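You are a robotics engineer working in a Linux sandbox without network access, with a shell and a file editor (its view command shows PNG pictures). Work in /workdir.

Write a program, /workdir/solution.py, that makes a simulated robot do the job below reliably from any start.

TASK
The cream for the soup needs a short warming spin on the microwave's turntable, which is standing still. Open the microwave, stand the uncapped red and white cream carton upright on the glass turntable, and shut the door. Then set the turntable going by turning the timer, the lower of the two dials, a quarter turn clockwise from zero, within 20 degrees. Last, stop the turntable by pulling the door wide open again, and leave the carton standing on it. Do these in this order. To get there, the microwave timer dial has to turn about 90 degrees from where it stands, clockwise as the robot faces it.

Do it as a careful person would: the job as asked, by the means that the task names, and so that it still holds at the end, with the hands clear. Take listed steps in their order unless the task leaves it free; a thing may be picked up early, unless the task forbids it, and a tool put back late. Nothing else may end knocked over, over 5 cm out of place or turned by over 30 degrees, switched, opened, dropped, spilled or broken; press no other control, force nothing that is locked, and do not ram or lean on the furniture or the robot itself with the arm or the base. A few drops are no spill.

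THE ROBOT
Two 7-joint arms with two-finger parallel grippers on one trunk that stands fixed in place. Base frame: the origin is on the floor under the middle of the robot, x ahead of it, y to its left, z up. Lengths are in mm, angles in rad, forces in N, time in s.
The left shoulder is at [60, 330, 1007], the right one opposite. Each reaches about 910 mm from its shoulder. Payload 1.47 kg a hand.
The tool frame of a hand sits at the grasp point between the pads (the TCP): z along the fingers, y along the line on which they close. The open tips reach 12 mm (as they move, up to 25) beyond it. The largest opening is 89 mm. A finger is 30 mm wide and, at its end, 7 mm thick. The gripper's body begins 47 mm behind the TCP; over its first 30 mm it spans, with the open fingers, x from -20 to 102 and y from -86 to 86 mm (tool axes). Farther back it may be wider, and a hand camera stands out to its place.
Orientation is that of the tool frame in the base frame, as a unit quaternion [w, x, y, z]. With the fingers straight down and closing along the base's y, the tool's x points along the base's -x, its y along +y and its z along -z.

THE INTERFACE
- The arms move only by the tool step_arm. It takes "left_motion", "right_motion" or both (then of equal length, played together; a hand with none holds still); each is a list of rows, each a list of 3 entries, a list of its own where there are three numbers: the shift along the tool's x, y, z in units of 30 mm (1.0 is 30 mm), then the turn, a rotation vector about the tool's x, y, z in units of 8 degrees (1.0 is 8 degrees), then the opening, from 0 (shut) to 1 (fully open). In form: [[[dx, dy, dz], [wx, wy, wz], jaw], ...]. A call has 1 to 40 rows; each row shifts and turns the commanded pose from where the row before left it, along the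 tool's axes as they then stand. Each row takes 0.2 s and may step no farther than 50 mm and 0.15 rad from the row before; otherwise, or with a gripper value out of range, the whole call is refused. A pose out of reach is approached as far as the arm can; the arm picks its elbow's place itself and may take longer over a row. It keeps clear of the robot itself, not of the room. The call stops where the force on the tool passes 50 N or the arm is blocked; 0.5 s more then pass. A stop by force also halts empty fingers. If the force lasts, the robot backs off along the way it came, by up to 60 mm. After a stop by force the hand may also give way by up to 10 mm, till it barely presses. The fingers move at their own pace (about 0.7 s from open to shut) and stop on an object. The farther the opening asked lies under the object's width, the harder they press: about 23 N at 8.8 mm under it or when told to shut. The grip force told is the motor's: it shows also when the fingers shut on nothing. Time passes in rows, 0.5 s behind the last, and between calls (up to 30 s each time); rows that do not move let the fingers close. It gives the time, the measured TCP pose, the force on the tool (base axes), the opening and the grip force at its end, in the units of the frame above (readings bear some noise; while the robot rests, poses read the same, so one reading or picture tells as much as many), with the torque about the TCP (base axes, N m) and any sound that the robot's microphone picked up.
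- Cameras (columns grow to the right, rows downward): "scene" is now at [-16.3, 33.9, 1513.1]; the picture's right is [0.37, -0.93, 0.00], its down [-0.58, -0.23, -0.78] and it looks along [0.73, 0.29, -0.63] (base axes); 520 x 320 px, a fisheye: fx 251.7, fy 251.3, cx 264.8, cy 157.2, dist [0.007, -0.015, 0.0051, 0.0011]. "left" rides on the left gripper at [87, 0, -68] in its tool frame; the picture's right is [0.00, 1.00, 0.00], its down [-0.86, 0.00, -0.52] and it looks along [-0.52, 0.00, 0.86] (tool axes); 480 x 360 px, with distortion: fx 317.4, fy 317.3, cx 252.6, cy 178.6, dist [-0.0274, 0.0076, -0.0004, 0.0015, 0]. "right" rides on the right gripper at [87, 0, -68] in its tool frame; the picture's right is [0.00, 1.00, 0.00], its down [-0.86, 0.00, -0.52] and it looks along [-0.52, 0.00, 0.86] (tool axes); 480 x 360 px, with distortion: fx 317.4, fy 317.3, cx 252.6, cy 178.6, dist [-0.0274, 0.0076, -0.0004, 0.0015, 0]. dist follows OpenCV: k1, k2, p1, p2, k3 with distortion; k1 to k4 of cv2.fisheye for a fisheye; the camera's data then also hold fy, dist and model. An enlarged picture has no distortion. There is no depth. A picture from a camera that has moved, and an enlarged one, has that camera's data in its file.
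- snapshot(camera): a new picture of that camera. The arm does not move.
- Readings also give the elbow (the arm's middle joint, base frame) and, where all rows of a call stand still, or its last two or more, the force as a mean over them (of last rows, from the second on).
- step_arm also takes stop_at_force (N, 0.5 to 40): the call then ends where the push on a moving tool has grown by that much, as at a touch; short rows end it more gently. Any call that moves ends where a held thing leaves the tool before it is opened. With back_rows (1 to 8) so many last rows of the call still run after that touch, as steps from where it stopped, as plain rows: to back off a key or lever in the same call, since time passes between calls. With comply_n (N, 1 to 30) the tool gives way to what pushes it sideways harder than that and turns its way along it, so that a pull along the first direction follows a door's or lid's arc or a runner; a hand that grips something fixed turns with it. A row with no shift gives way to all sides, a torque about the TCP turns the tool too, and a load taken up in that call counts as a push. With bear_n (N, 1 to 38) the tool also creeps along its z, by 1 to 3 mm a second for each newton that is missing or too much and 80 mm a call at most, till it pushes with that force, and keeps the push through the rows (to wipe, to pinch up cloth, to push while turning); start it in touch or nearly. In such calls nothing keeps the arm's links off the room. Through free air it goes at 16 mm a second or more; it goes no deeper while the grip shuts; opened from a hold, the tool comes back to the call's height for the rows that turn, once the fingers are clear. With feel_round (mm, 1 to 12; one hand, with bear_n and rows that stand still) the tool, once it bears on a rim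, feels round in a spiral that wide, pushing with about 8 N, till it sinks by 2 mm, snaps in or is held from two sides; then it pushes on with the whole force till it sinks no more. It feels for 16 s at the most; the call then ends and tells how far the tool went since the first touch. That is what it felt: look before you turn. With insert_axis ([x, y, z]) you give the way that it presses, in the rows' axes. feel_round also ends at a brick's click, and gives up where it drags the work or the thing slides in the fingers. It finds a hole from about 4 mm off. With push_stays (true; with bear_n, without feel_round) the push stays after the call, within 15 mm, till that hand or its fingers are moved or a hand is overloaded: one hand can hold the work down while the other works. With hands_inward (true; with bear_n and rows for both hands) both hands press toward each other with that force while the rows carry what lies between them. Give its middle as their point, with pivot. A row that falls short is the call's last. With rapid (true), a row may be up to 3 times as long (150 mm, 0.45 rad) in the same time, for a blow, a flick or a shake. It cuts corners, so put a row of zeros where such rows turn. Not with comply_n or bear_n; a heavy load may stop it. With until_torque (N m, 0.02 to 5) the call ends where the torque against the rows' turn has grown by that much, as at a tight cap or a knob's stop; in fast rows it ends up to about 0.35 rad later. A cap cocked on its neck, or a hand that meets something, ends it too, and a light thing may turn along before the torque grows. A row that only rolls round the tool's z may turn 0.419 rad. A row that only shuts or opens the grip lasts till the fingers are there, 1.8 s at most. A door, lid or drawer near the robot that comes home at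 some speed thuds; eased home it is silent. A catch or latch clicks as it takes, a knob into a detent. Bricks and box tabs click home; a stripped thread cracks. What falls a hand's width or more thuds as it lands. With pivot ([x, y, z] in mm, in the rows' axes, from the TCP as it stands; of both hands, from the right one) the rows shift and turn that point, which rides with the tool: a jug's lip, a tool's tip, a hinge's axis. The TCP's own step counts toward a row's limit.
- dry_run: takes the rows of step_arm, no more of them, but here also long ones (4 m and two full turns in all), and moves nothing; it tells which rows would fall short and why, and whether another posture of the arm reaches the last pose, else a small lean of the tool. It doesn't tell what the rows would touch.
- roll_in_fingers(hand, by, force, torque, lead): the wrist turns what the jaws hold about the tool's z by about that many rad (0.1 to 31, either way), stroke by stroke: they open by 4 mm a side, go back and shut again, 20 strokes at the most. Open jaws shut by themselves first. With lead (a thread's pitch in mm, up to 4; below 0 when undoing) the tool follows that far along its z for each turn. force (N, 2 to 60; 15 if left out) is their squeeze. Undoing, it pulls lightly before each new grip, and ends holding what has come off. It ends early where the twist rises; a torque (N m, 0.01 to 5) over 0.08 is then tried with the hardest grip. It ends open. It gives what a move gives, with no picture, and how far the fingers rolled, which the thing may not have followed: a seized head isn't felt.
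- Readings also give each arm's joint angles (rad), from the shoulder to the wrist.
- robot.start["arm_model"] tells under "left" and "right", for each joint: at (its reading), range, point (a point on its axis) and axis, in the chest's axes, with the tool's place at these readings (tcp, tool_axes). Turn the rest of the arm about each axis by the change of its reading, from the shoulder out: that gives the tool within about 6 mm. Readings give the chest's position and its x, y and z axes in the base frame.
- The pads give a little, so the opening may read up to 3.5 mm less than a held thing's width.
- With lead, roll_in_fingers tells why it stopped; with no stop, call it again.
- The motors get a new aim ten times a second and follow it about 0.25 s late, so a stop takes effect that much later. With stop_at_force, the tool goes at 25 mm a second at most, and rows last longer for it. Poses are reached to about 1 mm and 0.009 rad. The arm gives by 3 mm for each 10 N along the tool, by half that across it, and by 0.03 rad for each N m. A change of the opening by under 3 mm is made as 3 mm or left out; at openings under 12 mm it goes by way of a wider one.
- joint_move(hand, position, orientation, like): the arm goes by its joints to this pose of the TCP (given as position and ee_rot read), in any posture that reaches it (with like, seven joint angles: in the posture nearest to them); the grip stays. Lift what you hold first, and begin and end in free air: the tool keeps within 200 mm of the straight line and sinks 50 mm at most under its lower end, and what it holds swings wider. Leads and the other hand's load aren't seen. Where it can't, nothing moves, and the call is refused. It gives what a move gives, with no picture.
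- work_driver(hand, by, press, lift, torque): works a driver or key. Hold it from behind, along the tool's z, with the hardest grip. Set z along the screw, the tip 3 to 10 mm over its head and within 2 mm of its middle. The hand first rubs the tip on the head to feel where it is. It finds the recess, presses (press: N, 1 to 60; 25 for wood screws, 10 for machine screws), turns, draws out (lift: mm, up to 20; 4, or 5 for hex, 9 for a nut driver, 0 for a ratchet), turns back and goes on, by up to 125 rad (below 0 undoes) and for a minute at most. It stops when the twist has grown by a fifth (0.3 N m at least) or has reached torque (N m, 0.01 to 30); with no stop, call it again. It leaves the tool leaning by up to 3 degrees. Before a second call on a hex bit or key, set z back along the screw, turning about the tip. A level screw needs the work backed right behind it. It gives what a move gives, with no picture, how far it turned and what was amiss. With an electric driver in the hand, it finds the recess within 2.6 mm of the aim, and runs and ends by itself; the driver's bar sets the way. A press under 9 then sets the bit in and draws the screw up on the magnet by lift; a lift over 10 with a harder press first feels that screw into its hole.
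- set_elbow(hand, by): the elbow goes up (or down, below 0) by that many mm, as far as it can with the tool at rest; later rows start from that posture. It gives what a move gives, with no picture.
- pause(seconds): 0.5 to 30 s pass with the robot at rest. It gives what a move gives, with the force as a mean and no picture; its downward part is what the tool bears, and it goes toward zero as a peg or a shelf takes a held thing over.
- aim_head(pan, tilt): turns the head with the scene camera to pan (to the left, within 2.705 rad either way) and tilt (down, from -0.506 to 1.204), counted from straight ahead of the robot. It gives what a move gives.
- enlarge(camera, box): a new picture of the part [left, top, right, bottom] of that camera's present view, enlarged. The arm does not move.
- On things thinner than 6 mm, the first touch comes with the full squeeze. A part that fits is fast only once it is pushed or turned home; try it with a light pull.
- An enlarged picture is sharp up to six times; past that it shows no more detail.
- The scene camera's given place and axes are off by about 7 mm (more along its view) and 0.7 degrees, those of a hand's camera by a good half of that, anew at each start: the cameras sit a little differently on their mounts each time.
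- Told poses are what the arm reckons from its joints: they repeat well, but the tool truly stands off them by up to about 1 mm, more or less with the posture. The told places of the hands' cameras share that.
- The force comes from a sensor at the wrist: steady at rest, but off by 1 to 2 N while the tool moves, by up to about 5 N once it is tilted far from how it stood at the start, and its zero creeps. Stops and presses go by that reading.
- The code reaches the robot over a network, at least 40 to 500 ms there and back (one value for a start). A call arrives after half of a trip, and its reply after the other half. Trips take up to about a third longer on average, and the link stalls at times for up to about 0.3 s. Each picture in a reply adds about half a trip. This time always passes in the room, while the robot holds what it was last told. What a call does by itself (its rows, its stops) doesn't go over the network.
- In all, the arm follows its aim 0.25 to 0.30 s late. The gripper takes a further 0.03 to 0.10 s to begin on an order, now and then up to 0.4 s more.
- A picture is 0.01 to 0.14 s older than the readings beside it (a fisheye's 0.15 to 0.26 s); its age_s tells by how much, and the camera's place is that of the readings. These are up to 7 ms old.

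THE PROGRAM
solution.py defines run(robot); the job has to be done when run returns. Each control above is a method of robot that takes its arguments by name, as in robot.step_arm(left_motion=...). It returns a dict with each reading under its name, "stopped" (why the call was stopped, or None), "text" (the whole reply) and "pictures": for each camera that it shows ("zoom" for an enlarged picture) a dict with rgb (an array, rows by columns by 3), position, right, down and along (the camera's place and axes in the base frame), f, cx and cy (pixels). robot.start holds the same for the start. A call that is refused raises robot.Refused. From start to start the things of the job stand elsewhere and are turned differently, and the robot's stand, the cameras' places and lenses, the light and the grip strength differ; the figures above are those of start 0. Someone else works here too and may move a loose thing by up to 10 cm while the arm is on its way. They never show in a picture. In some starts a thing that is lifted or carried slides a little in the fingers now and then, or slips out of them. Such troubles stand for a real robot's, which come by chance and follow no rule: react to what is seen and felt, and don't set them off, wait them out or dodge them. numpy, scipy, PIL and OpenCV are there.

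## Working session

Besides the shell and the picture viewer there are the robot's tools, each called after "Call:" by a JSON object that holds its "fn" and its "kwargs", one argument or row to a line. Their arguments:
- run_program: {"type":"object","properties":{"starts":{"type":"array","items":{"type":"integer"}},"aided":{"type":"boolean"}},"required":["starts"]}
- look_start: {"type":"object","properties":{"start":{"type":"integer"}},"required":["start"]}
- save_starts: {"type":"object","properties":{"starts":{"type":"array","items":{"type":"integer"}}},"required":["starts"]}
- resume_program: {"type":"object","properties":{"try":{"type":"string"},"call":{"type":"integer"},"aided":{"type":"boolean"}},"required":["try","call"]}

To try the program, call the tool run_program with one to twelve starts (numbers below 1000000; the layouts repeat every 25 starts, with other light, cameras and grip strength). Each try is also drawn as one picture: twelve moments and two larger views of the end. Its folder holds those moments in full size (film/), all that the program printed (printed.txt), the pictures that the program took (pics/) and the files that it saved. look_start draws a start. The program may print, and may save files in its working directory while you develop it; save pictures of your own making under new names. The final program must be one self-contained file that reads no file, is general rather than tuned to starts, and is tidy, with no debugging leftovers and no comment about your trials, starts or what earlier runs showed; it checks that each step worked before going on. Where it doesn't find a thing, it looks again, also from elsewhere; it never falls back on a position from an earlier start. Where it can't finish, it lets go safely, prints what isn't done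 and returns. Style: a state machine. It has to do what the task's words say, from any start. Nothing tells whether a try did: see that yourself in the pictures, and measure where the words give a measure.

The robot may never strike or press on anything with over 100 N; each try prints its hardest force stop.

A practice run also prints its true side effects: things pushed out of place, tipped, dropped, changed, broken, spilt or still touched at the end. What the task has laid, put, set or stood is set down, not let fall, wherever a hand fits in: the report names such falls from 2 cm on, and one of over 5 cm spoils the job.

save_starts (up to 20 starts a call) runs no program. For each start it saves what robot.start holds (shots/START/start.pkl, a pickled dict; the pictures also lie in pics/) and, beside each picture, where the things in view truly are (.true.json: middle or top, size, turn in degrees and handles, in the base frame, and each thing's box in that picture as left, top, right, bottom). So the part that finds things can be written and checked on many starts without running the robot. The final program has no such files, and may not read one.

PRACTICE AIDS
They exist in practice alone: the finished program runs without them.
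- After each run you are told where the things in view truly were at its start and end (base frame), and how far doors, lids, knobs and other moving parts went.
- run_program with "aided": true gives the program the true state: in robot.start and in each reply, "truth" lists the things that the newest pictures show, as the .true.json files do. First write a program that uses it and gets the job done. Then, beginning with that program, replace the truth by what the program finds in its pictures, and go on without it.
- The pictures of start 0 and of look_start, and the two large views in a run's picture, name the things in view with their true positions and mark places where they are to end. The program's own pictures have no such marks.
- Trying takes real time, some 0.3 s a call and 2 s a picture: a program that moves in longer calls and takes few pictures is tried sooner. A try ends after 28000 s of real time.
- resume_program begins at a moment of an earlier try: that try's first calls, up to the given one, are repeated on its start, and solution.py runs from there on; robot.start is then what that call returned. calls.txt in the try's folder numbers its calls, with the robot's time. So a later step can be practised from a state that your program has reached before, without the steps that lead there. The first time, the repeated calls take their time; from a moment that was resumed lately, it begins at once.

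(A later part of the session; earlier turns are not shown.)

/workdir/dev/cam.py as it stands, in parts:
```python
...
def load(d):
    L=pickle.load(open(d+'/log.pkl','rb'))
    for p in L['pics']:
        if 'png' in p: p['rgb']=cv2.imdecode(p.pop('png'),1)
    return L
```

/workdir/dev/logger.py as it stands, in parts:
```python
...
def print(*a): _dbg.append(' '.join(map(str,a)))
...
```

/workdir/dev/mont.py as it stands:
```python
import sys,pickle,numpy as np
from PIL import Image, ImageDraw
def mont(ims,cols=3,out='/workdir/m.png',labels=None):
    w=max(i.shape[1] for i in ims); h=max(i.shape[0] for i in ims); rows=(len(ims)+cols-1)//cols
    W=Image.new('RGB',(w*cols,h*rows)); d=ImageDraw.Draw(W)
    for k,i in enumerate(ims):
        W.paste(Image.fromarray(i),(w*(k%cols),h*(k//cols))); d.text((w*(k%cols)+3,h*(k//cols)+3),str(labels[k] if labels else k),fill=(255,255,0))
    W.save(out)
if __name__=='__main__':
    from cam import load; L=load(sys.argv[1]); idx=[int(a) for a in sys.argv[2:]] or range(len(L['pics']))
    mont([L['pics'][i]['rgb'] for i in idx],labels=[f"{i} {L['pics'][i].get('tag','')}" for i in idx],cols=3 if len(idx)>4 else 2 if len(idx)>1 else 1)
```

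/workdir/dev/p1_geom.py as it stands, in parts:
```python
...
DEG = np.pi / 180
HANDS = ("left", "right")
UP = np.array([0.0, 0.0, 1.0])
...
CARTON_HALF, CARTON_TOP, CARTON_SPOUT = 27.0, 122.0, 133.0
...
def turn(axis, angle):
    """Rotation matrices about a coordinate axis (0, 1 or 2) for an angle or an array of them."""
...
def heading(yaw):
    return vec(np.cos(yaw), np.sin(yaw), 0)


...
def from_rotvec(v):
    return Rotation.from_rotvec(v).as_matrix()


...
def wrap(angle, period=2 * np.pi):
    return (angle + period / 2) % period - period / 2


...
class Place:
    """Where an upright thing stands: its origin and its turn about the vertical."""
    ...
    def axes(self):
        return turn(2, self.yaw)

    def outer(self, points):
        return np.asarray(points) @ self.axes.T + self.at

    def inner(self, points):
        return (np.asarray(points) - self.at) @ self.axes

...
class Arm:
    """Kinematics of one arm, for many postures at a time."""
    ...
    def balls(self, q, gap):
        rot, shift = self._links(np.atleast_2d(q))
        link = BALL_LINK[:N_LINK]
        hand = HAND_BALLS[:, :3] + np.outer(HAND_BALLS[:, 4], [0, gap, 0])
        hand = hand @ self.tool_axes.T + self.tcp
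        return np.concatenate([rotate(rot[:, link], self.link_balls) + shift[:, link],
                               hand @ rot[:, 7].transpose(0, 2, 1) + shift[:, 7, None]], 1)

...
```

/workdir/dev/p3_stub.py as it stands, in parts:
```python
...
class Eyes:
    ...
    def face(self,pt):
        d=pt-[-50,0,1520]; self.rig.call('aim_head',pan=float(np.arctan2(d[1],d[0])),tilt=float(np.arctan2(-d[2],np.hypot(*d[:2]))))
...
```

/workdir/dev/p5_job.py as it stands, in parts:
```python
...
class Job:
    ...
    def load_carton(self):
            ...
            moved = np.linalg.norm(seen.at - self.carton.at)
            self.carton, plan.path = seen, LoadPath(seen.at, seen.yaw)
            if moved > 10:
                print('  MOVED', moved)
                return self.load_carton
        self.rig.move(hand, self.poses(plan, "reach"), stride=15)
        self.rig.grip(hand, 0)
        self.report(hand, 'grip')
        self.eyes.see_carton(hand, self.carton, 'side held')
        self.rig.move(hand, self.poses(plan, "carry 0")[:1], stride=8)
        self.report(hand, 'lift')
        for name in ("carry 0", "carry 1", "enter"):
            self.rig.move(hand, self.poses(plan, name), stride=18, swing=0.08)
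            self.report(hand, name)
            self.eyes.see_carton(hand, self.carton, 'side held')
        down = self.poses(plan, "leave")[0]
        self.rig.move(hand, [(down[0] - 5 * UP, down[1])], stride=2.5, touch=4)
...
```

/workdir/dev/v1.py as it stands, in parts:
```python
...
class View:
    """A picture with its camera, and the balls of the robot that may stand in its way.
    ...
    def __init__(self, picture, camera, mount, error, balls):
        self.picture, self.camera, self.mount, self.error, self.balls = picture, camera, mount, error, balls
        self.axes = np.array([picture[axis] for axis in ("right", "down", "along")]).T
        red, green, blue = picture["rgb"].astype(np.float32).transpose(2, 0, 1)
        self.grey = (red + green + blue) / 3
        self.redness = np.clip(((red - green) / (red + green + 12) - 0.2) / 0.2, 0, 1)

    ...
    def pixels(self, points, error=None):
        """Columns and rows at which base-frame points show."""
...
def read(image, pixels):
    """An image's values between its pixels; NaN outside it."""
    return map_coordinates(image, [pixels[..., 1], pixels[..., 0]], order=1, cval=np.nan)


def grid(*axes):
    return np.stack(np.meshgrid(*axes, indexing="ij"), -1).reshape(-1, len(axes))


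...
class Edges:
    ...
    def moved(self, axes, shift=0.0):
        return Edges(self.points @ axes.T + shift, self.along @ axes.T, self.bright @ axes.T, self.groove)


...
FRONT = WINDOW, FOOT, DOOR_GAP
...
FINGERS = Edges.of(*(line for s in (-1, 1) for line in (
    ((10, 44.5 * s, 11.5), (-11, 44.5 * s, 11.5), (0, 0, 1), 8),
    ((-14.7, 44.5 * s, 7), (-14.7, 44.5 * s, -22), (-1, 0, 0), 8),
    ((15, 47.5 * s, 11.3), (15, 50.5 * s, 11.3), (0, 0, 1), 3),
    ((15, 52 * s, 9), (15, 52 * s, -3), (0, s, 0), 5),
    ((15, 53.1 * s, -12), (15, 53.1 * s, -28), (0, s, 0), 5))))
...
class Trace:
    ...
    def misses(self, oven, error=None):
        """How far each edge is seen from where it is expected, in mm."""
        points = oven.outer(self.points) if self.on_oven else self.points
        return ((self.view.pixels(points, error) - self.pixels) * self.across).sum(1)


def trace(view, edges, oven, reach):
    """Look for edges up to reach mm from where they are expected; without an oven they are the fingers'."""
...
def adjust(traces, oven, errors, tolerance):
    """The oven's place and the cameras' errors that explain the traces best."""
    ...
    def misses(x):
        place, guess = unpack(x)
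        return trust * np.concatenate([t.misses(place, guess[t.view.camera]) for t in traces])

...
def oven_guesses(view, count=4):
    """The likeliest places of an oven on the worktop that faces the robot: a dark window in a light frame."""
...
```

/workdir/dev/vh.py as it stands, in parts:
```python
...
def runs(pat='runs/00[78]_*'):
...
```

```bash
cd /workdir; cat >> dev/vh.py <<'E'
def shots():
    for i in range(25):
        s=pickle.load(open(f'/workdir/shots/{i}/start.pkl','rb')); T={t['name']:t for t in json.load(open(f'/workdir/shots/{i}/pics/000_scene.true.json'))['things']}
        arms={h:Arm(s,h) for h in HANDS}; balls=np.concatenate([arms[h].balls(np.array(s[h+'_joint angles']),89)[0] for h in HANDS])
        er={c:np.zeros(6) for c in('scene','left','right')}
        V={c:View(p,c,np.array([p[a] for a in('right','down','along')]).T,er[c],balls) for c,p in s['pictures'].items()}
        ax=T['microwave timer dial']['axis']
        yield i,V,er,Place(np.array(T['microwave door']['pivot'][:2]+[910.]),np.round(np.arctan2(ax[1],ax[0])/DEG/5)*5*DEG),T
def fit(view,oven,errors,kept,reaches):
    for reach in reaches:
        new=[trace(view,e,oven,reach) for e in FRONT]
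        oven,er=adjust(kept+new,oven,errors,reach/8)
        for c in er: errors[c][:]=er[c]
    good=sum((np.abs(t.misses(oven))<2).sum() for t in new); return oven,new,int(good),sum(t.sought for t in new)
def dif(o,t): return np.r_[t.inner(o.outer([0,-320,0]))-[0,-320,0],(o.yaw-t.yaw)/DEG]
E
cat > t.py <<'E'
exec(open('dev/vh.py').read()); exec(open('dev/v1.py').read())
for i,V,er,oven,T in shots():
    out=[]
    for g in oven_guesses(V['scene']):
        er['scene'][:]=0; o,new,good,n=fit(V['scene'],g,er,[],(30,12,6)); out.append((o,good,n))
    print(i,[(dif(o,oven).round(0),int(g),n) for o,g,n in out])
E
python3 t.py; python3 - <<'E'
exec(open('/workdir/dev/vh.py').read()); exec(open('/workdir/dev/v1.py').read())
ims=[];lab=[]
for L in runs():
    for v in L['views']:
        if v.tag in('carton zoom','shift1','load2','placed','side held') and L['name'][-2:] in('t0','12','20','t9') and (L['name'],v.tag) not in lab:
            a=v.picture['rgb'][:400,:480]; b=np.repeat((v.redness*255).astype(np.uint8)[:400,:480,None],3,2)
            ims.append(cv2.resize(np.concatenate([a,b],0),None,fx=.6,fy=.6,interpolation=cv2.INTER_AREA)); lab.append((L['name'],v.tag))
mont(ims,5,labels=lab)
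E
```

```text
0 [(array([ 4., 16., -7.,  1.]), 80, 89), (array([ 4., 16., -7.,  1.]), 80, 89), (array([-59., 269.,  33.,   3.]), 14, 55), (array([ -97., -260.,    0.,  -34.]), 4, 70)]
1 [(array([-14.,  -6.,   5.,  -1.]), 70, 73), (array([-14.,  -6.,   5.,  -1.]), 70, 73), (array([  47., -100.,    1.,   15.]), 9, 81), (array([ 62., 818.,   5.,  73.]), 15, 104)]
2 [(array([-7., 11., -3.,  1.]), 72, 82), (array([-77., 387.,  -0.,  15.]), 10, 79), (array([  89., -347.,    3.,   30.]), 14, 78), (array([ 249., -559.,    5.,   41.]), 7, 72)]
3 [(array([ 8., 15.,  3.,  0.]), 74, 76), (array([-41., 271.,  -6.,   6.]), 7, 65), (array([ 74., -19.,  32.,  31.]), 9, 68), (array([ 8., 15.,  3.,  0.]), 74, 76)]
4 [(array([  2., -33.,  -4.,  -2.]), 49, 69), (array([ 92., 462., -27.,   2.]), 9, 63), (array([ 6., 44., -4., -2.]), 47, 70), (array([ 83., 452., -17.,  46.]), 6, 71)]
5 [(array([ 3., -8.,  8.,  0.]), 88, 97), (array([ 3., -8.,  8.,  0.]), 88, 97), (array([-10., 384.,  -0.,  17.]), 12, 66), (array([ -3., 397., -32., -25.]), 4, 62)]
6 [(array([ 7.,  4., 10.,  0.]), 80, 90), (array([ 7.,  4., 10.,  0.]), 80, 90), (array([ -7., 377.,  26.,  -2.]), 21, 72), (array([ 98., 853., -13.,  66.]), 12, 93)]
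7 [(array([-3., -1., -2.,  1.]), 71, 83), (array([ 53., 338.,  16., -17.]), 11, 66), (array([129., -44.,  -8.,  38.]), 9, 73), (array([-3., -1., -3.,  1.]), 71, 83)]
8 [(array([ 5.,  2.,  2., -0.]), 82, 84), (array([121., -31.,  14.,  39.]), 11, 69), (array([ 48., 760.,  11.,  53.]), 9, 104), (array([110., 495.,  -1., -40.]), 4, 39)]
9 [(array([ 11., -59.,  -7.,  -1.]), 35, 52), (array([104., -42.,  -8.,  28.]), 7, 54), (array([ 13., 349., -28.,  37.]), 6, 58), (array([102., 477., -15.,  55.]), 10, 61)]
10 [(array([2., 7., 3., 0.]), 76, 84), (array([-22.,  13.,  -3.,   5.]), 12, 88), (array([-116.,  599.,   15.,    0.]), 28, 104), (array([ 50., 810.,   6.,  67.]), 18, 104)]
11 [(array([-1.,  1.,  1.,  0.]), 87, 92), (array([-89., 498.,  -0.,  74.]), 3, 35), (array([-24., 425.,  -1.,  93.]), 3, 61), (array([-90., 364.,  -3.,  64.]), 8, 64)]
12 [(array([10., -8., -1., -0.]), 99, 104), (array([10., -8., -1., -0.]), 99, 104), (array([-175.,  486.,    1.,   74.]), 14, 69), (array([-84., 421., -28.,  45.]), 12, 65)]
13 [(array([ 9., -7.,  5.,  1.]), 76, 85), (array([-15., 373.,  -7.,  18.]), 10, 78), (array([ 27., 385.,  -4.,  35.]), 11, 64), (array([27., -8., 11., 22.]), 23, 90)]
14 [(array([-0.,  1.,  2.,  0.]), 91, 101), (array([ 7., 71.,  4.,  0.]), 50, 87), (array([-0.,  1.,  2.,  0.]), 91, 101), (array([-41., 290.,  -9., -10.]), 11, 80)]
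15 [(array([11., -3.,  3.,  1.]), 72, 73), (array([11., -3.,  3.,  1.]), 73, 74), (array([  13., -102.,    4.,    1.]), 41, 73), (array([ 95., -96.,  16.,  28.]), 7, 64)]
16 [(array([ 8.,  3., 12.,  0.]), 66, 76), (array([ -6., 509.,  17., -28.]), 8, 38), (array([ 79., 309.,  11.,  42.]), 8, 60), (array([ 163., -296.,   -7.,   50.]), 8, 80)]
17 [(array([ 0.,  2., -1.,  0.]), 73, 84), (array([-0.,  2., -1.,  0.]), 74, 84), (array([ 0.,  2., -1.,  0.]), 73, 84), (array([-57., 327.,  32.,   8.]), 14, 76)]
18 [(array([-11.,  -1.,   4.,  -0.]), 77, 80), (array([-11.,  -1.,   4.,  -0.]), 77, 80), (array([ 75., 817.,   6.,  74.]), 10, 98), (array([ 36., 417.,   6.,  71.]), 6, 59)]
19 [(array([ 9., 15.,  7.,  0.]), 56, 64), (array([-27.,  16.,  47.,  30.]), 13, 76), (array([  9., -46.,   9.,   0.]), 41, 67), (array([-123.,  554.,   -9.,   56.]), 6, 41)]
20 [(array([13., 54.,  7., -0.]), 36, 62), (array([-242.,  491.,  -17.,   69.]), 7, 49), (array([-172.,  259.,    4.,   27.]), 9, 77), (array([13., 55.,  7.,  0.]), 37, 63)]
21 [(array([ 8., -1.,  1., -0.]), 85, 90), (array([ 8., -1.,  1., -0.]), 87, 91), (array([  -8., -313.,    1.,   16.]), 5, 90), (array([ 86., 799.,  10.,  70.]), 10, 102)]
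22 [(array([13.,  7., -2., -0.]), 52, 60), (array([13., 48., -2., -0.]), 45, 60), (array([ 55., 490.,   8.,  80.]), 5, 61), (array([-176.,  336.,   24.,  -42.]), 6, 76)]
23 [(array([-10.,   5.,   1.,   0.]), 89, 89), (array([-9.,  5.,  1.,  0.]), 90, 90), (array([-10.,  45.,  -0.,   1.]), 48, 84), (array([ 62., 507.,  11.,  77.]), 4, 65)]
24 [(array([1., 5., 5., 0.]), 49, 53), (array([ -86., -237.,   -0.,   -6.]), 5, 57), (array([1., 5., 5., 0.]), 48, 51), (array([-73., 387., -37.,   1.]), 8, 66)]
```

View /workdir/m.png

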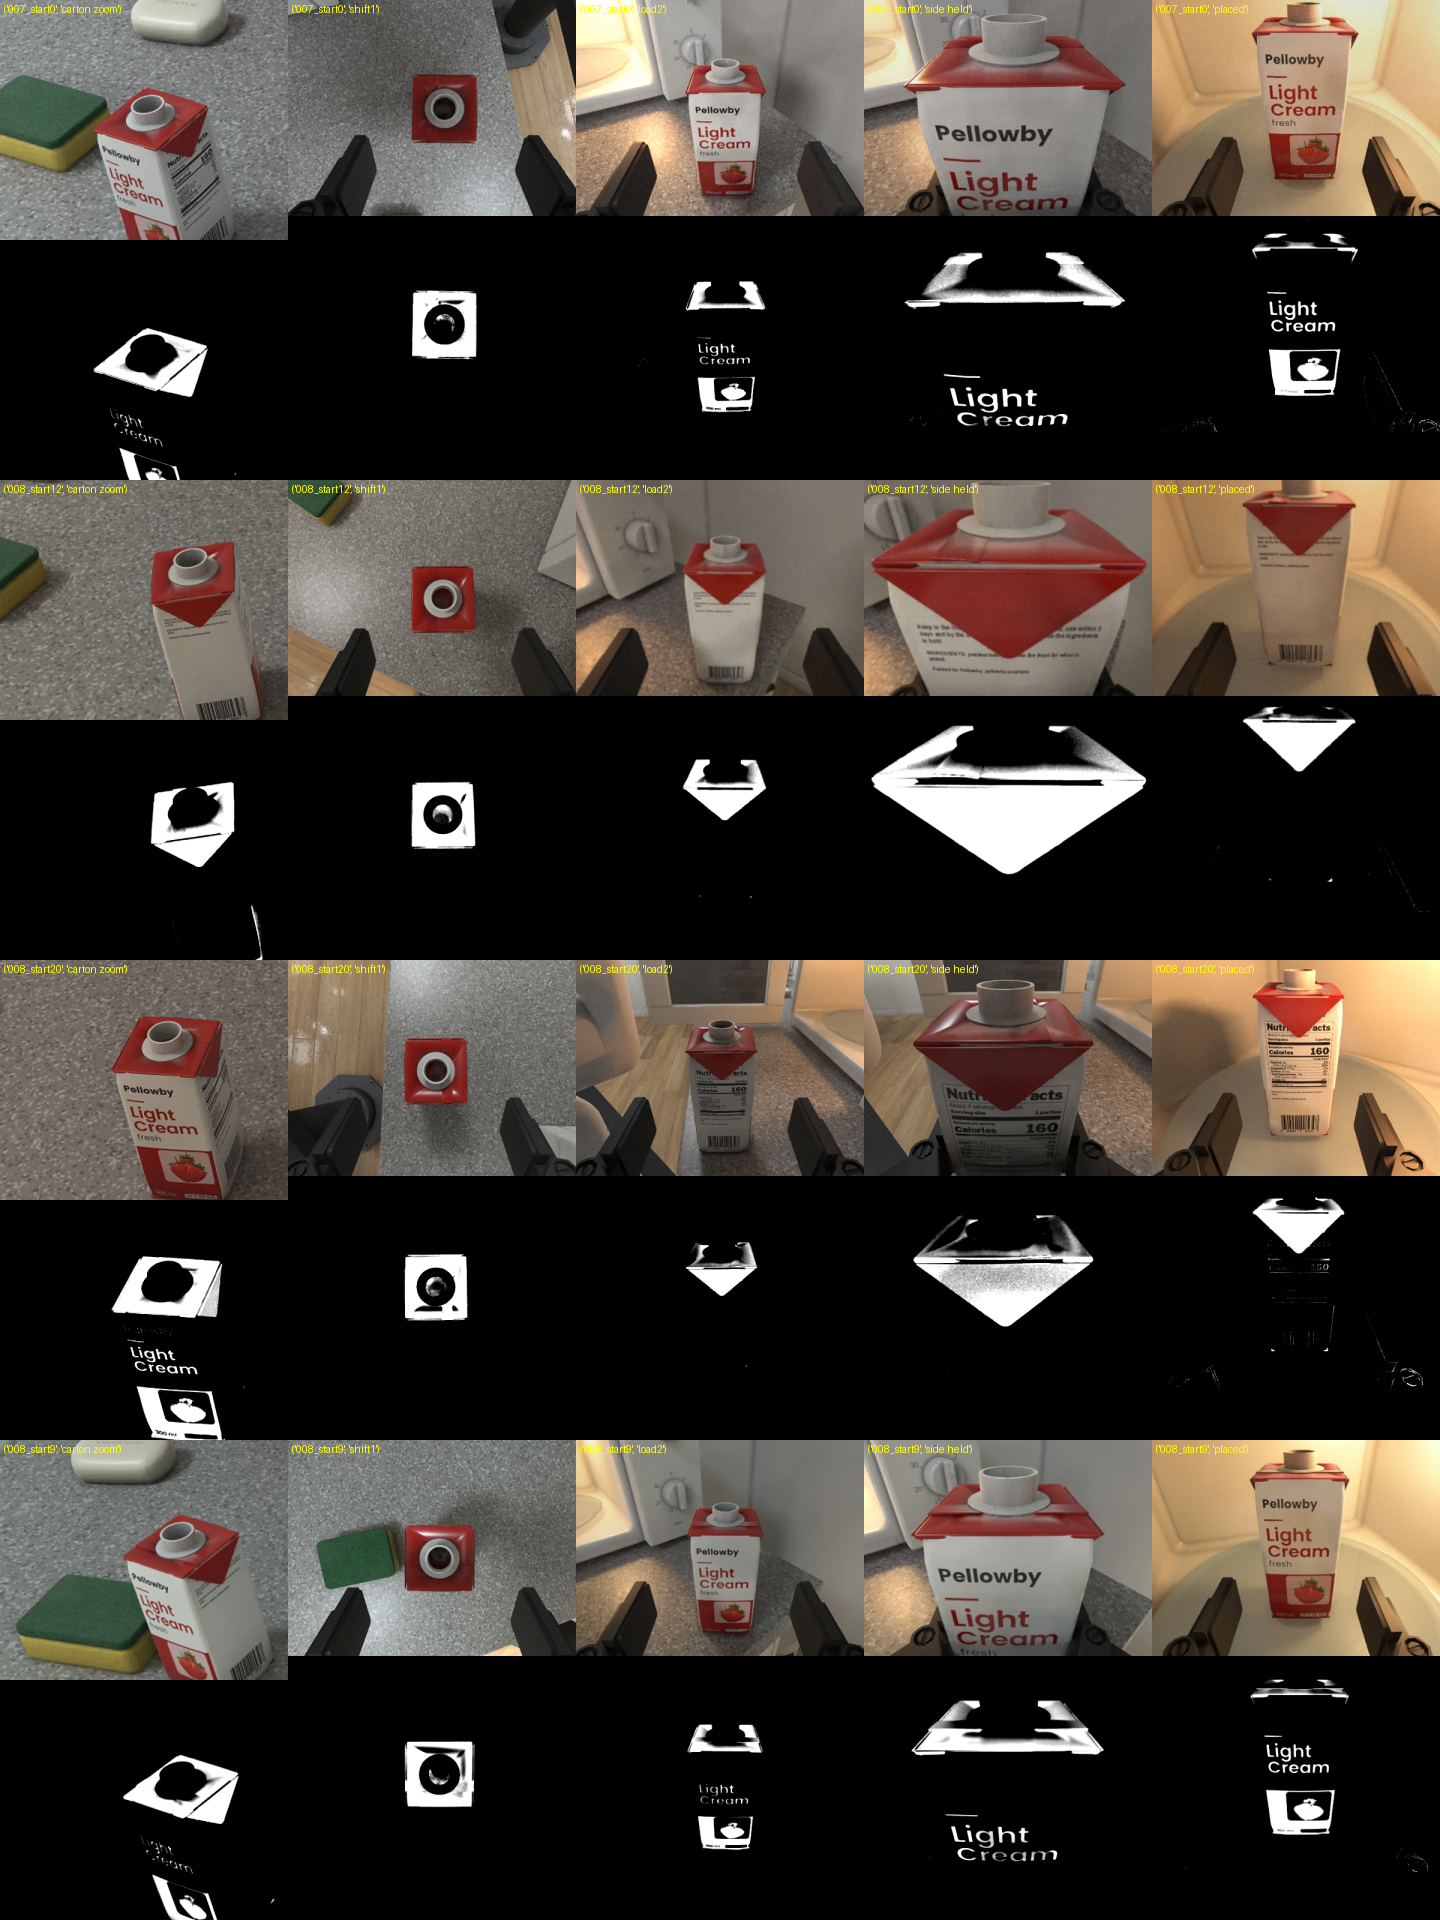

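```bash
cd /workdir; python3 - <<'E'
s=open('dev/v1.py').read()
s=s.replace("self.redness = np.clip(((red - green) / (red + green + 12) - 0.2) / 0.2, 0, 1)","hue = (red - green - 0.8 * np.maximum(green - blue, 0)) / (red + green + 20)\n        self.redness = np.clip((hue - 0.07) / 0.16, 0, 1)")
open('dev/v1.py','w').write(s)
E
cat >> dev/vh.py <<'E'
def tool(v):
    a=31.3*DEG; C=np.array([[0,1,0],[-np.cos(a),0,-np.sin(a)],[-np.sin(a),0,np.cos(a)]]).T
    R=v.axes@C.T; return R,v.picture['position']-R@[86.7,0,-67.3]
def calib(L):
    V=L['views']; er=L['err']; o,kept,good,n=fit(V[2],L['oven'],er,[],(25,10,4))
    for h in HANDS:
        for v in [v for v in V if v.camera==h and v.tag in('shift0','load0','view') and v.picture['state'][h+'_finger_gap']>88.4][:1]:
            for reach in(8,3,1.5):
                new=[trace(v,FINGERS.moved(*tool(v)),None,reach)]; o,e=adjust(kept+new,o,er,reach/3)
                for c in er: er[c][:]=e[c]
            kept+=new
    for v in V:
        if v.tag=='view': o,new,good,n=fit(v,o,er,kept,(25,10,4)); kept+=new
    return o
def truec(v):
    c=v.T.get('light cream carton')
    return c and Place(np.array(c['centre'][:2]+[c['foot_top_z'][0]]),c['yaw']*DEG)
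E
cat > t.py <<'E'
exec(open('dev/vh.py').read()); exec(open('dev/v1.py').read())
ims=[];lab=[]; S=3
acc={}
for L in runs():
    calib(L)
    for v in L['views']:
        c=truec(v)
        if not c or v.tag not in('shift1','shift2','load2','load3','placed','carton zoom'): continue
        if v.tag.startswith('shift'):
            g=grid(np.arange(-40,40,1/S),np.arange(-40,40,1/S),[122.]); acc.setdefault('top',[]).append(read(v.redness,v.pixels(c.outer(g))).reshape(80*S,80*S))
        else:
            for k in range(4):
                f=Place(c.at,c.yaw+k*np.pi/2); cam=f.inner(v.position)
                if cam[0]-27>0.5*np.linalg.norm(cam-[27,0,60]):
                    g=grid([27.5],np.arange(-40,40,1/S),np.arange(135,-10,-1/S)); acc.setdefault('side%d'%k,[]).append(read(v.redness,v.pixels(f.outer(g))).reshape(80*S,145*S).T)
for k in sorted(acc):
    a=np.nan_to_num(np.nanmean(acc[k],0)); im=np.repeat((a*255).astype(np.uint8)[...,None],3,2); im[::10*S,::2]=(0,160,255); im[::2,::10*S]=(0,160,255); ims.append(im); lab.append((k,len(acc[k])))
mont(ims,5,labels=lab)
a=np.nanmean(acc['top'],0); print('x',a[:,55:75].mean(1)[np.r_[30:50,190:210]]); print('y',a[55:75].mean(0)[np.r_[30:50,190:210]])
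E
python3 t.py
```

```text
x [0.01 0.03 0.07 0.12 0.22 0.32 0.48 0.7  0.82 0.89 0.9  0.93 0.94 0.98 0.98 0.99 1.   1.   1.   1.   1.   1.   1.   1.   1.   1.   0.99 0.99 0.97 0.91 0.86 0.81 0.74 0.55 0.39 0.26 0.16 0.09 0.03 0.  ]
y [0.   0.   0.   0.   0.   0.   0.01 0.05 0.16 0.28 0.47 0.57 0.63 0.73 0.89 0.99 1.   1.   1.   1.   1.   1.   1.   0.99 0.96 0.85 0.77 0.66 0.51 0.43 0.36 0.22 0.09 0.01 0.   0.   0.   0.   0.   0.  ]
```

View /workdir/m.png

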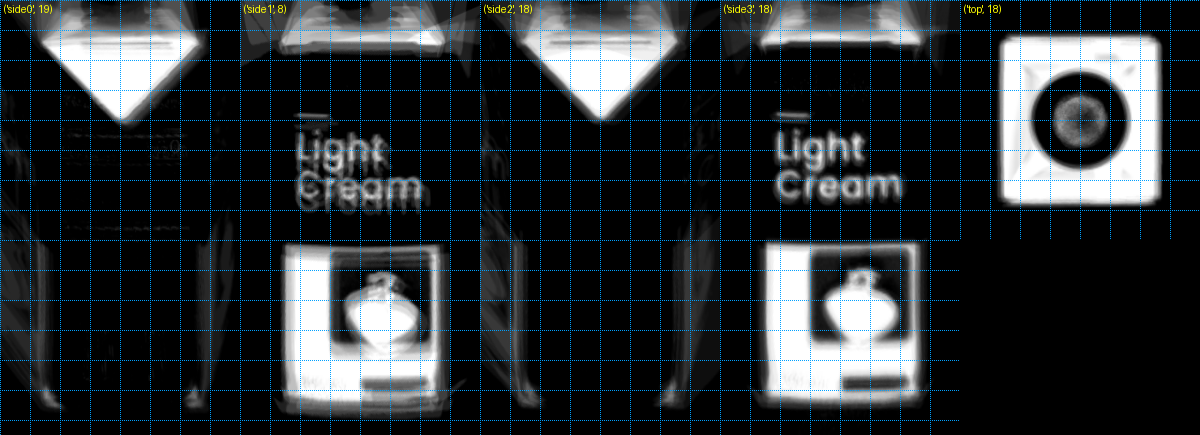

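```bash
cd /workdir; cat > dev/v2.py <<'E'


# ---------------------------------------------------------------- seeing the carton

def red_outlines():
    """Points on the outlines of the carton's red areas: place, way into the red, normal of the face."""
    rows = []

    def line(start, end, inward, normal, count):
        for point in np.linspace(start, end, 2 * count + 1)[1::2]:
            rows.append((point, np.divide(inward, np.linalg.norm(inward)), normal))

    line((27.8, -26.5, CARTON_TOP), (27.8, 26.5, CARTON_TOP), (-1, 0, 0), UP, 6)        # top
    line((-27.8, 26.5, CARTON_TOP), (27.8, 26.5, CARTON_TOP), (0, -1, 0), UP, 6)
    for way in heading(np.arange(6) * np.pi / 6):                                       # flange of the spout
        rows.append((16.5 * way + CARTON_TOP * UP, way, UP))
    for side in (-1, 1):                                                                # ear
        line((27.8, 27 * side, 121), (27.8, 0, 94), (0, -side, 1), (1, 0, 0), 5)
    line((-26, 27, 54), (26, 27, 54), (0, 0, -1), (0, 1, 0), 4)                         # band at the foot
    line((-26, 27, 1), (26, 27, 1), (0, 0, 1), (0, 1, 0), 4)
    line((26, 27, 1), (26, 27, 54), (-1, 0, 0), (0, 1, 0), 4)
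    line((-26, 27, 1), (-26, 27, 21), (1, 0, 0), (0, 1, 0), 2)
    line((10, 27, 21), (10, 27, 52), (1, 0, 0), (0, 1, 0), 2)
    rows = np.array(rows, float)
    return np.r_[rows, rows * [-1, -1, 1]].transpose(1, 0, 2)


RED_POINTS, RED_INWARD, RED_NORMAL = red_outlines()
OVER_EAR = np.abs(RED_INWARD[:, 0]) * (np.abs(RED_POINTS[:, 0]) > 27) * RED_NORMAL[:, 2] > 0.5


def carton_fit(view, at, axes, blur):
    """How well cartons at these poses explain the red in a view: a score, and the share of outline seen."""
    rays = (view.position - at)[:, None] @ axes - RED_POINTS
    facing = (rays * RED_NORMAL).sum(2) > 0.17 * np.linalg.norm(rays, axis=2)
    facing &= ~(OVER_EAR & ((rays * RED_INWARD).sum(2) < 0))
    contrast = 0
    for width in (blur / 2, blur, -blur / 2, -blur):
        points = (RED_POINTS + width * RED_INWARD) @ axes.transpose(0, 2, 1) + at[:, None]
        contrast = contrast + np.sign(width) / 2 * read(view.redness, view.pixels(points))
    counts = facing & np.isfinite(contrast)
    total = np.where(counts, contrast, 0).sum(1)
    return total - 0.15 * counts.sum(1), total / np.maximum(counts.sum(1), 15)


def climb(score, start, steps):
    """Pattern search for the best score(values, blur), with steps and blur that shrink together."""
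    pattern = grid(*[(0, -1, 1)] * len(start)) * steps
    for size in (1, 0.6, 0.35, 0.2, 0.1):
        for _ in range(6):
            values = start + size * pattern
            best = np.argmax(score(values, max(1.0, 5 * size)))
            start = values[best]
            if not best:
                break
    return start


def standing_cartons(view, feet, count=1):
    """The likeliest upright cartons with their foot near one of the given points: (Place, share seen)."""
    def fit(poses, blur):
        return carton_fit(view, poses[:, :3], turn(2, poses[:, 3]), blur)

    if len(feet) > 400:
        ring = CARTON_TOP * UP + 22 * heading(np.arange(8) * np.pi / 4)
        red = np.nan_to_num(read(view.redness, view.pixels(feet[:, None] + ring))).mean(1)
        feet = feet[np.argsort(-red)[:400]]
    poses = np.concatenate([np.c_[feet, np.full(len(feet), yaw)] for yaw in np.arange(0, 180, 15) * DEG])
    scores, found = fit(poses, 6)[0], []
    for _ in range(count + 2):
        guess = poses[scores.argmax()]
        pose = climb(lambda values, blur: fit(values, blur)[0], guess, np.array([3, 3, 0.5, 6 * DEG]))
        score, share = fit(pose[None], 2.5)
        found.append((score[0], Place(pose[:3], pose[3]), share[0]))
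        alike = (np.linalg.norm(poses[:, :2] - guess[:2], axis=1) < 25) & (np.abs(wrap(poses[:, 3] - guess[3], np.pi)) < 0.9)
        scores = np.where(alike, -np.inf, scores)
    return [(place, share) for _, place, share in sorted(found, key=lambda entry: -entry[0])[:count]]


def carton_in_hand(view, pads, across, carton):
    """How a carton that should hang like the given Place really sits between the pads: its foot and its axes."""
    ahead = np.cross(across, UP)

    def poses(values):
        lean = from_rotvec(values[:, :1] * across)
        return pads + lean @ (carton.at - pads) + values[:, 1:] @ np.array([ahead, UP, across]), lean @ carton.axes

    def score(values, blur):
        return carton_fit(view, *poses(values), blur)[0]

    guesses = grid(np.arange(-20, 21, 5) * DEG, np.arange(-12, 13, 4), np.arange(-20, 5, 4), [0])
    values = climb(score, guesses[score(guesses, 5).argmax()], np.array([3 * DEG, 2, 2, 1]))[None]
    return values[0], carton_fit(view, *poses(values), 2.5)[1][0]
E
cat > t.py <<'E'
exec(open('dev/vh.py').read()); exec(open('dev/v1.py').read()); exec(open('dev/v2.py').read())
import collections; st=collections.defaultdict(list)
rng=np.random.default_rng(0)
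for L in runs():
    o=calib(L); line=[]
    for i,v in enumerate(L['views']):
        c=truec(v)
        if not c or v.tag not in('carton','shift0','shift1','shift2','left','load0','load2','load3','placed','carton zoom'): continue
        inside=c.at[2]>940; t=time.time()
        ci=o.inner(c.at)*[1,1,0]+[0,0,52*inside]
        if inside: feet=ci+rng.uniform(-10,10,3)*[1,1,0]+grid(np.arange(-45,46,5),np.arange(-45,46,5),[0])
        elif v.tag=='carton': feet=grid(np.arange(-260,150,5),np.arange(-520,450,5),[0])
        else: feet=ci+rng.uniform(-50,50,3)*[1,1,0]+grid(np.arange(-130,131,5),np.arange(-130,131,5),[0])
        F=standing_cartons(v,o.outer(feet),3 if v.tag=='carton' else 1); p,sh=F[0]
        e=np.r_[o.inner(p.at)-o.inner(c.at),wrap(p.yaw-c.yaw,np.pi)/DEG,sh,time.time()-t]
        st[v.tag+('*' if inside else '')].append(e)
        if np.abs(e[:4]).max()>4 or sh<.45: print(L['name'],i,v.tag,inside,e,[round(s,2) for _,s in F])
for k,a in st.items(): a=np.array(a); print('%14s'%k,len(a),a.mean(0),a.std(0),a[:,4].min())
E
python3 t.py
```

```text
007_start0 3 carton False [ 1.8   1.55 -1.97  3.2   0.35  0.34] [np.float64(0.35), np.float64(0.18), np.float64(0.17)]
007_start0 30 carton True [ 3.56  3.12 -3.07 -0.1   0.16  0.27] [np.float64(0.16), np.float64(0.13), np.float64(0.07)]
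007_start0 44 carton True [-2.39  1.59  0.33 -3.5   0.17  0.26] [np.float64(0.17), np.float64(0.13), np.float64(0.09)]
007_start0 45 carton zoom True [-3.05 -1.58 -1.12 -2.    0.39  0.17] [np.float64(0.39)]
008_start11 19 carton False [ 4.69  0.78 -2.16  0.4   0.63  0.28] [np.float64(0.63), np.float64(0.28), np.float64(0.18)]
008_start11 30 carton True [ 7.41  3.02 -2.23 -0.1   0.22  0.23] [np.float64(0.22), np.float64(0.13), np.float64(0.11)]
008_start11 44 carton True [ 3.22  2.86 -0.61  0.7   0.14  0.25] [np.float64(0.14), np.float64(0.14), np.float64(0.06)]
008_start11 45 carton zoom True [-1.44  1.85  0.32  2.5   0.32  0.17] [np.float64(0.32)]
008_start12 30 carton True [5.37 3.65 0.13 4.1  0.22 0.26] [np.float64(0.22), np.float64(0.19), np.float64(0.09)]
008_start12 31 carton zoom True [-1.24 -2.22  0.96 -4.3   0.42  0.17] [np.float64(0.42)]
008_start12 44 carton True [ 3.8   0.64 -1.07 -3.1   0.17  0.27] [np.float64(0.17), np.float64(0.15), np.float64(0.1)]
008_start12 45 carton zoom True [ 0.82 -0.25 -1.07  2.9   0.44  0.17] [np.float64(0.44)]
008_start13 3 carton False [-2.52  1.34  1.79  1.5   0.39  0.26] [np.float64(0.39), np.float64(0.29), np.float64(0.17)]
008_start13 19 carton False [ 4.6  -0.06  1.02  0.7   0.59  0.26] [np.float64(0.59), np.float64(0.35), np.float64(0.17)]
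008_start13 30 carton True [ 5.66  1.54 -1.83 -5.5   0.13  0.25] [np.float64(0.13), np.float64(0.1), np.float64(0.09)]
008_start13 31 carton zoom True [-3.56 -1.82 -0.03 -9.4   0.24  0.17] [np.float64(0.24)]
008_start13 44 carton True [ 2.04  1.16  0.57 -7.    0.13  0.24] [np.float64(0.13), np.float64(0.11), np.float64(0.08)]
008_start13 45 carton zoom True [-0.22  0.52 -0.41 -3.7   0.27  0.17] [np.float64(0.27)]
008_start14 30 carton True [12.9   3.55 -3.67 12.5   0.13  0.31] [np.float64(0.13), np.float64(0.13), np.float64(0.13)]
008_start14 31 carton zoom True [-2.05 -1.11 -0.25 -1.    0.33  0.18] [np.float64(0.33)]
008_start14 44 carton True [ 4.45  1.9   1.63 -0.7   0.12  0.27] [np.float64(0.12), np.float64(0.09), np.float64(0.09)]
008_start14 45 carton zoom True [ 0.2  -0.01 -0.87  2.    0.35  0.16] [np.float64(0.35)]
008_start2 3 carton False [-2.31  1.06  0.15  1.1   0.34  0.28] [np.float64(0.34), np.float64(0.2), np.float64(0.17)]
008_start2 4 carton zoom False [-4.23 -2.38 -1.22 -0.1   0.8   0.18] [np.float64(0.8)]
008_start2 28 placed True [ 8.66  3.28 -4.   14.4   0.7   0.23] [np.float64(0.7)]
008_start2 30 carton True [ 1.09  0.25 -0.9  -6.    0.14  0.23] [np.float64(0.14), np.float64(0.1), np.float64(0.09)]
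008_start2 31 carton zoom True [-2.74 -1.01  0.13 -3.    0.28  0.17] [np.float64(0.28)]
008_start2 44 carton True [ 4.99  2.4  -3.05 -2.2   0.18  0.24] [np.float64(0.18), np.float64(0.18), np.float64(0.09)]
008_start2 45 carton zoom True [-1.86  0.66 -1.02  0.5   0.36  0.17] [np.float64(0.36)]
008_start20 3 carton False [1.83 0.1  1.03 5.2  0.45 0.28] [np.float64(0.45), np.float64(0.25), np.float64(0.19)]
008_start20 23 load3 False [-0.57  4.17 -0.95  0.1   0.6   0.22] [np.float64(0.6)]
008_start20 28 placed True [ 5.95 -0.44 -1.65 -7.9   0.87  0.2 ] [np.float64(0.87)]
008_start20 30 carton True [ 3.49 -0.26 -1.12 -3.7   0.2   0.26] [np.float64(0.2), np.float64(0.2), np.float64(0.19)]
008_start20 31 carton zoom True [-3.52 -2.43  1.    1.7   0.45  0.18] [np.float64(0.45)]
008_start20 44 carton True [-0.91 -0.46  1.38 -3.5   0.2   0.24] [np.float64(0.2), np.float64(0.18), np.float64(0.1)]
008_start3 3 carton False [ 4.05  2.57 -2.08 -0.2   0.44  0.32] [np.float64(0.44), np.float64(0.24), np.float64(0.17)]
008_start3 23 load3 False [ 4.31 -0.8  -2.48 -0.1   0.67  0.22] [np.float64(0.67)]
008_start3 30 carton True [  1.32  -2.79  -2.3  -12.7    0.12   0.24] [np.float64(0.12), np.float64(0.1), np.float64(0.09)]
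008_start3 31 carton zoom True [-2.75 -1.99 -0.08 -2.5   0.28  0.17] [np.float64(0.28)]
008_start3 44 carton True [ 2.48 -1.81 -1.28 -7.4   0.14  0.26] [np.float64(0.14), np.float64(0.11), np.float64(0.1)]
008_start3 45 carton zoom True [ -2.72  -7.33  -1.68 -18.2    0.23   0.17] [np.float64(0.23)]
008_start9 3 carton False [10.72  4.98 -4.82 -0.5   0.31  0.32] [np.float64(0.31), np.float64(0.17), np.float64(0.16)]
008_start9 20 carton zoom False [-5.88  2.28  0.16 -0.8   0.85  0.19] [np.float64(0.85)]
008_start9 30 carton True [10.21  2.25 -5.52  9.1   0.13  0.28] [np.float64(0.13), np.float64(0.13), np.float64(0.12)]
008_start9 31 carton zoom True [-6.07 -4.59 -1.27 -2.3   0.43  0.14] [np.float64(0.43)]
008_start9 44 carton True [ 4.71 -1.97 -1.34 -1.2   0.12  0.22] [np.float64(0.12), np.float64(0.08), np.float64(0.1)]
008_start9 45 carton zoom True [-0.12 -3.38 -2.37  0.6   0.3   0.17] [np.float64(0.3)]
        carton 18 [ 1.84  1.54 -0.5   0.86  0.49  0.29] [2.93 1.2  1.55 1.76 0.09 0.02] 0.3100069934143903
   carton zoom 18 [-1.16 -0.94 -0.27  0.26  0.85  0.19] [2.26 1.34 1.43 0.74 0.05 0.01] 0.7454428792001896
        shift0 9 [-0.49  0.18  0.41  0.16  0.98  0.27] [0.73 0.87 0.64 0.37 0.01 0.01] 0.9634276357375913
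        shift1 9 [-0.51  0.04 -0.18  0.32  0.97  0.26] [0.69 0.82 0.33 0.26 0.01 0.01] 0.9532424422601858
        shift2 9 [-0.18  0.19 -0.47 -0.11  0.95  0.24] [0.65 0.72 0.36 0.44 0.02 0.02] 0.9147290039497117
          left 9 [-0.12  0.1   0.07 -0.2   0.98  0.27] [0.87 0.79 1.41 0.47 0.01 0.01] 0.9618231616655571
         load0 9 [ 0.31  0.09 -0.18  0.07  0.75  0.22] [1.09 1.06 0.86 0.29 0.08 0.02] 0.5612664900481132
         load2 9 [ 1.39 -0.54 -1.32 -0.17  0.72  0.21] [1.6  1.59 0.62 0.29 0.03 0.01] 0.6615038054733304
         load3 9 [ 1.55 -0.53 -1.31 -0.07  0.65  0.21] [1.94 2.01 0.49 0.31 0.05 0.02] 0.5384923804734941
       placed* 9 [ 3.4  -0.11 -1.43  0.3   0.69  0.2 ] [2.46 1.35 1.03 5.55 0.08 0.01] 0.569584432316737
       carton* 18 [ 4.08  1.15 -1.33 -1.68  0.16  0.25] [3.52 1.91 1.77 5.73 0.03 0.02] 0.11890865274056393
  carton zoom* 18 [-1.88 -1.5  -0.62 -2.    0.36  0.17] [1.62 2.12 0.91 4.89 0.09 0.01] 0.2304985211064507
```

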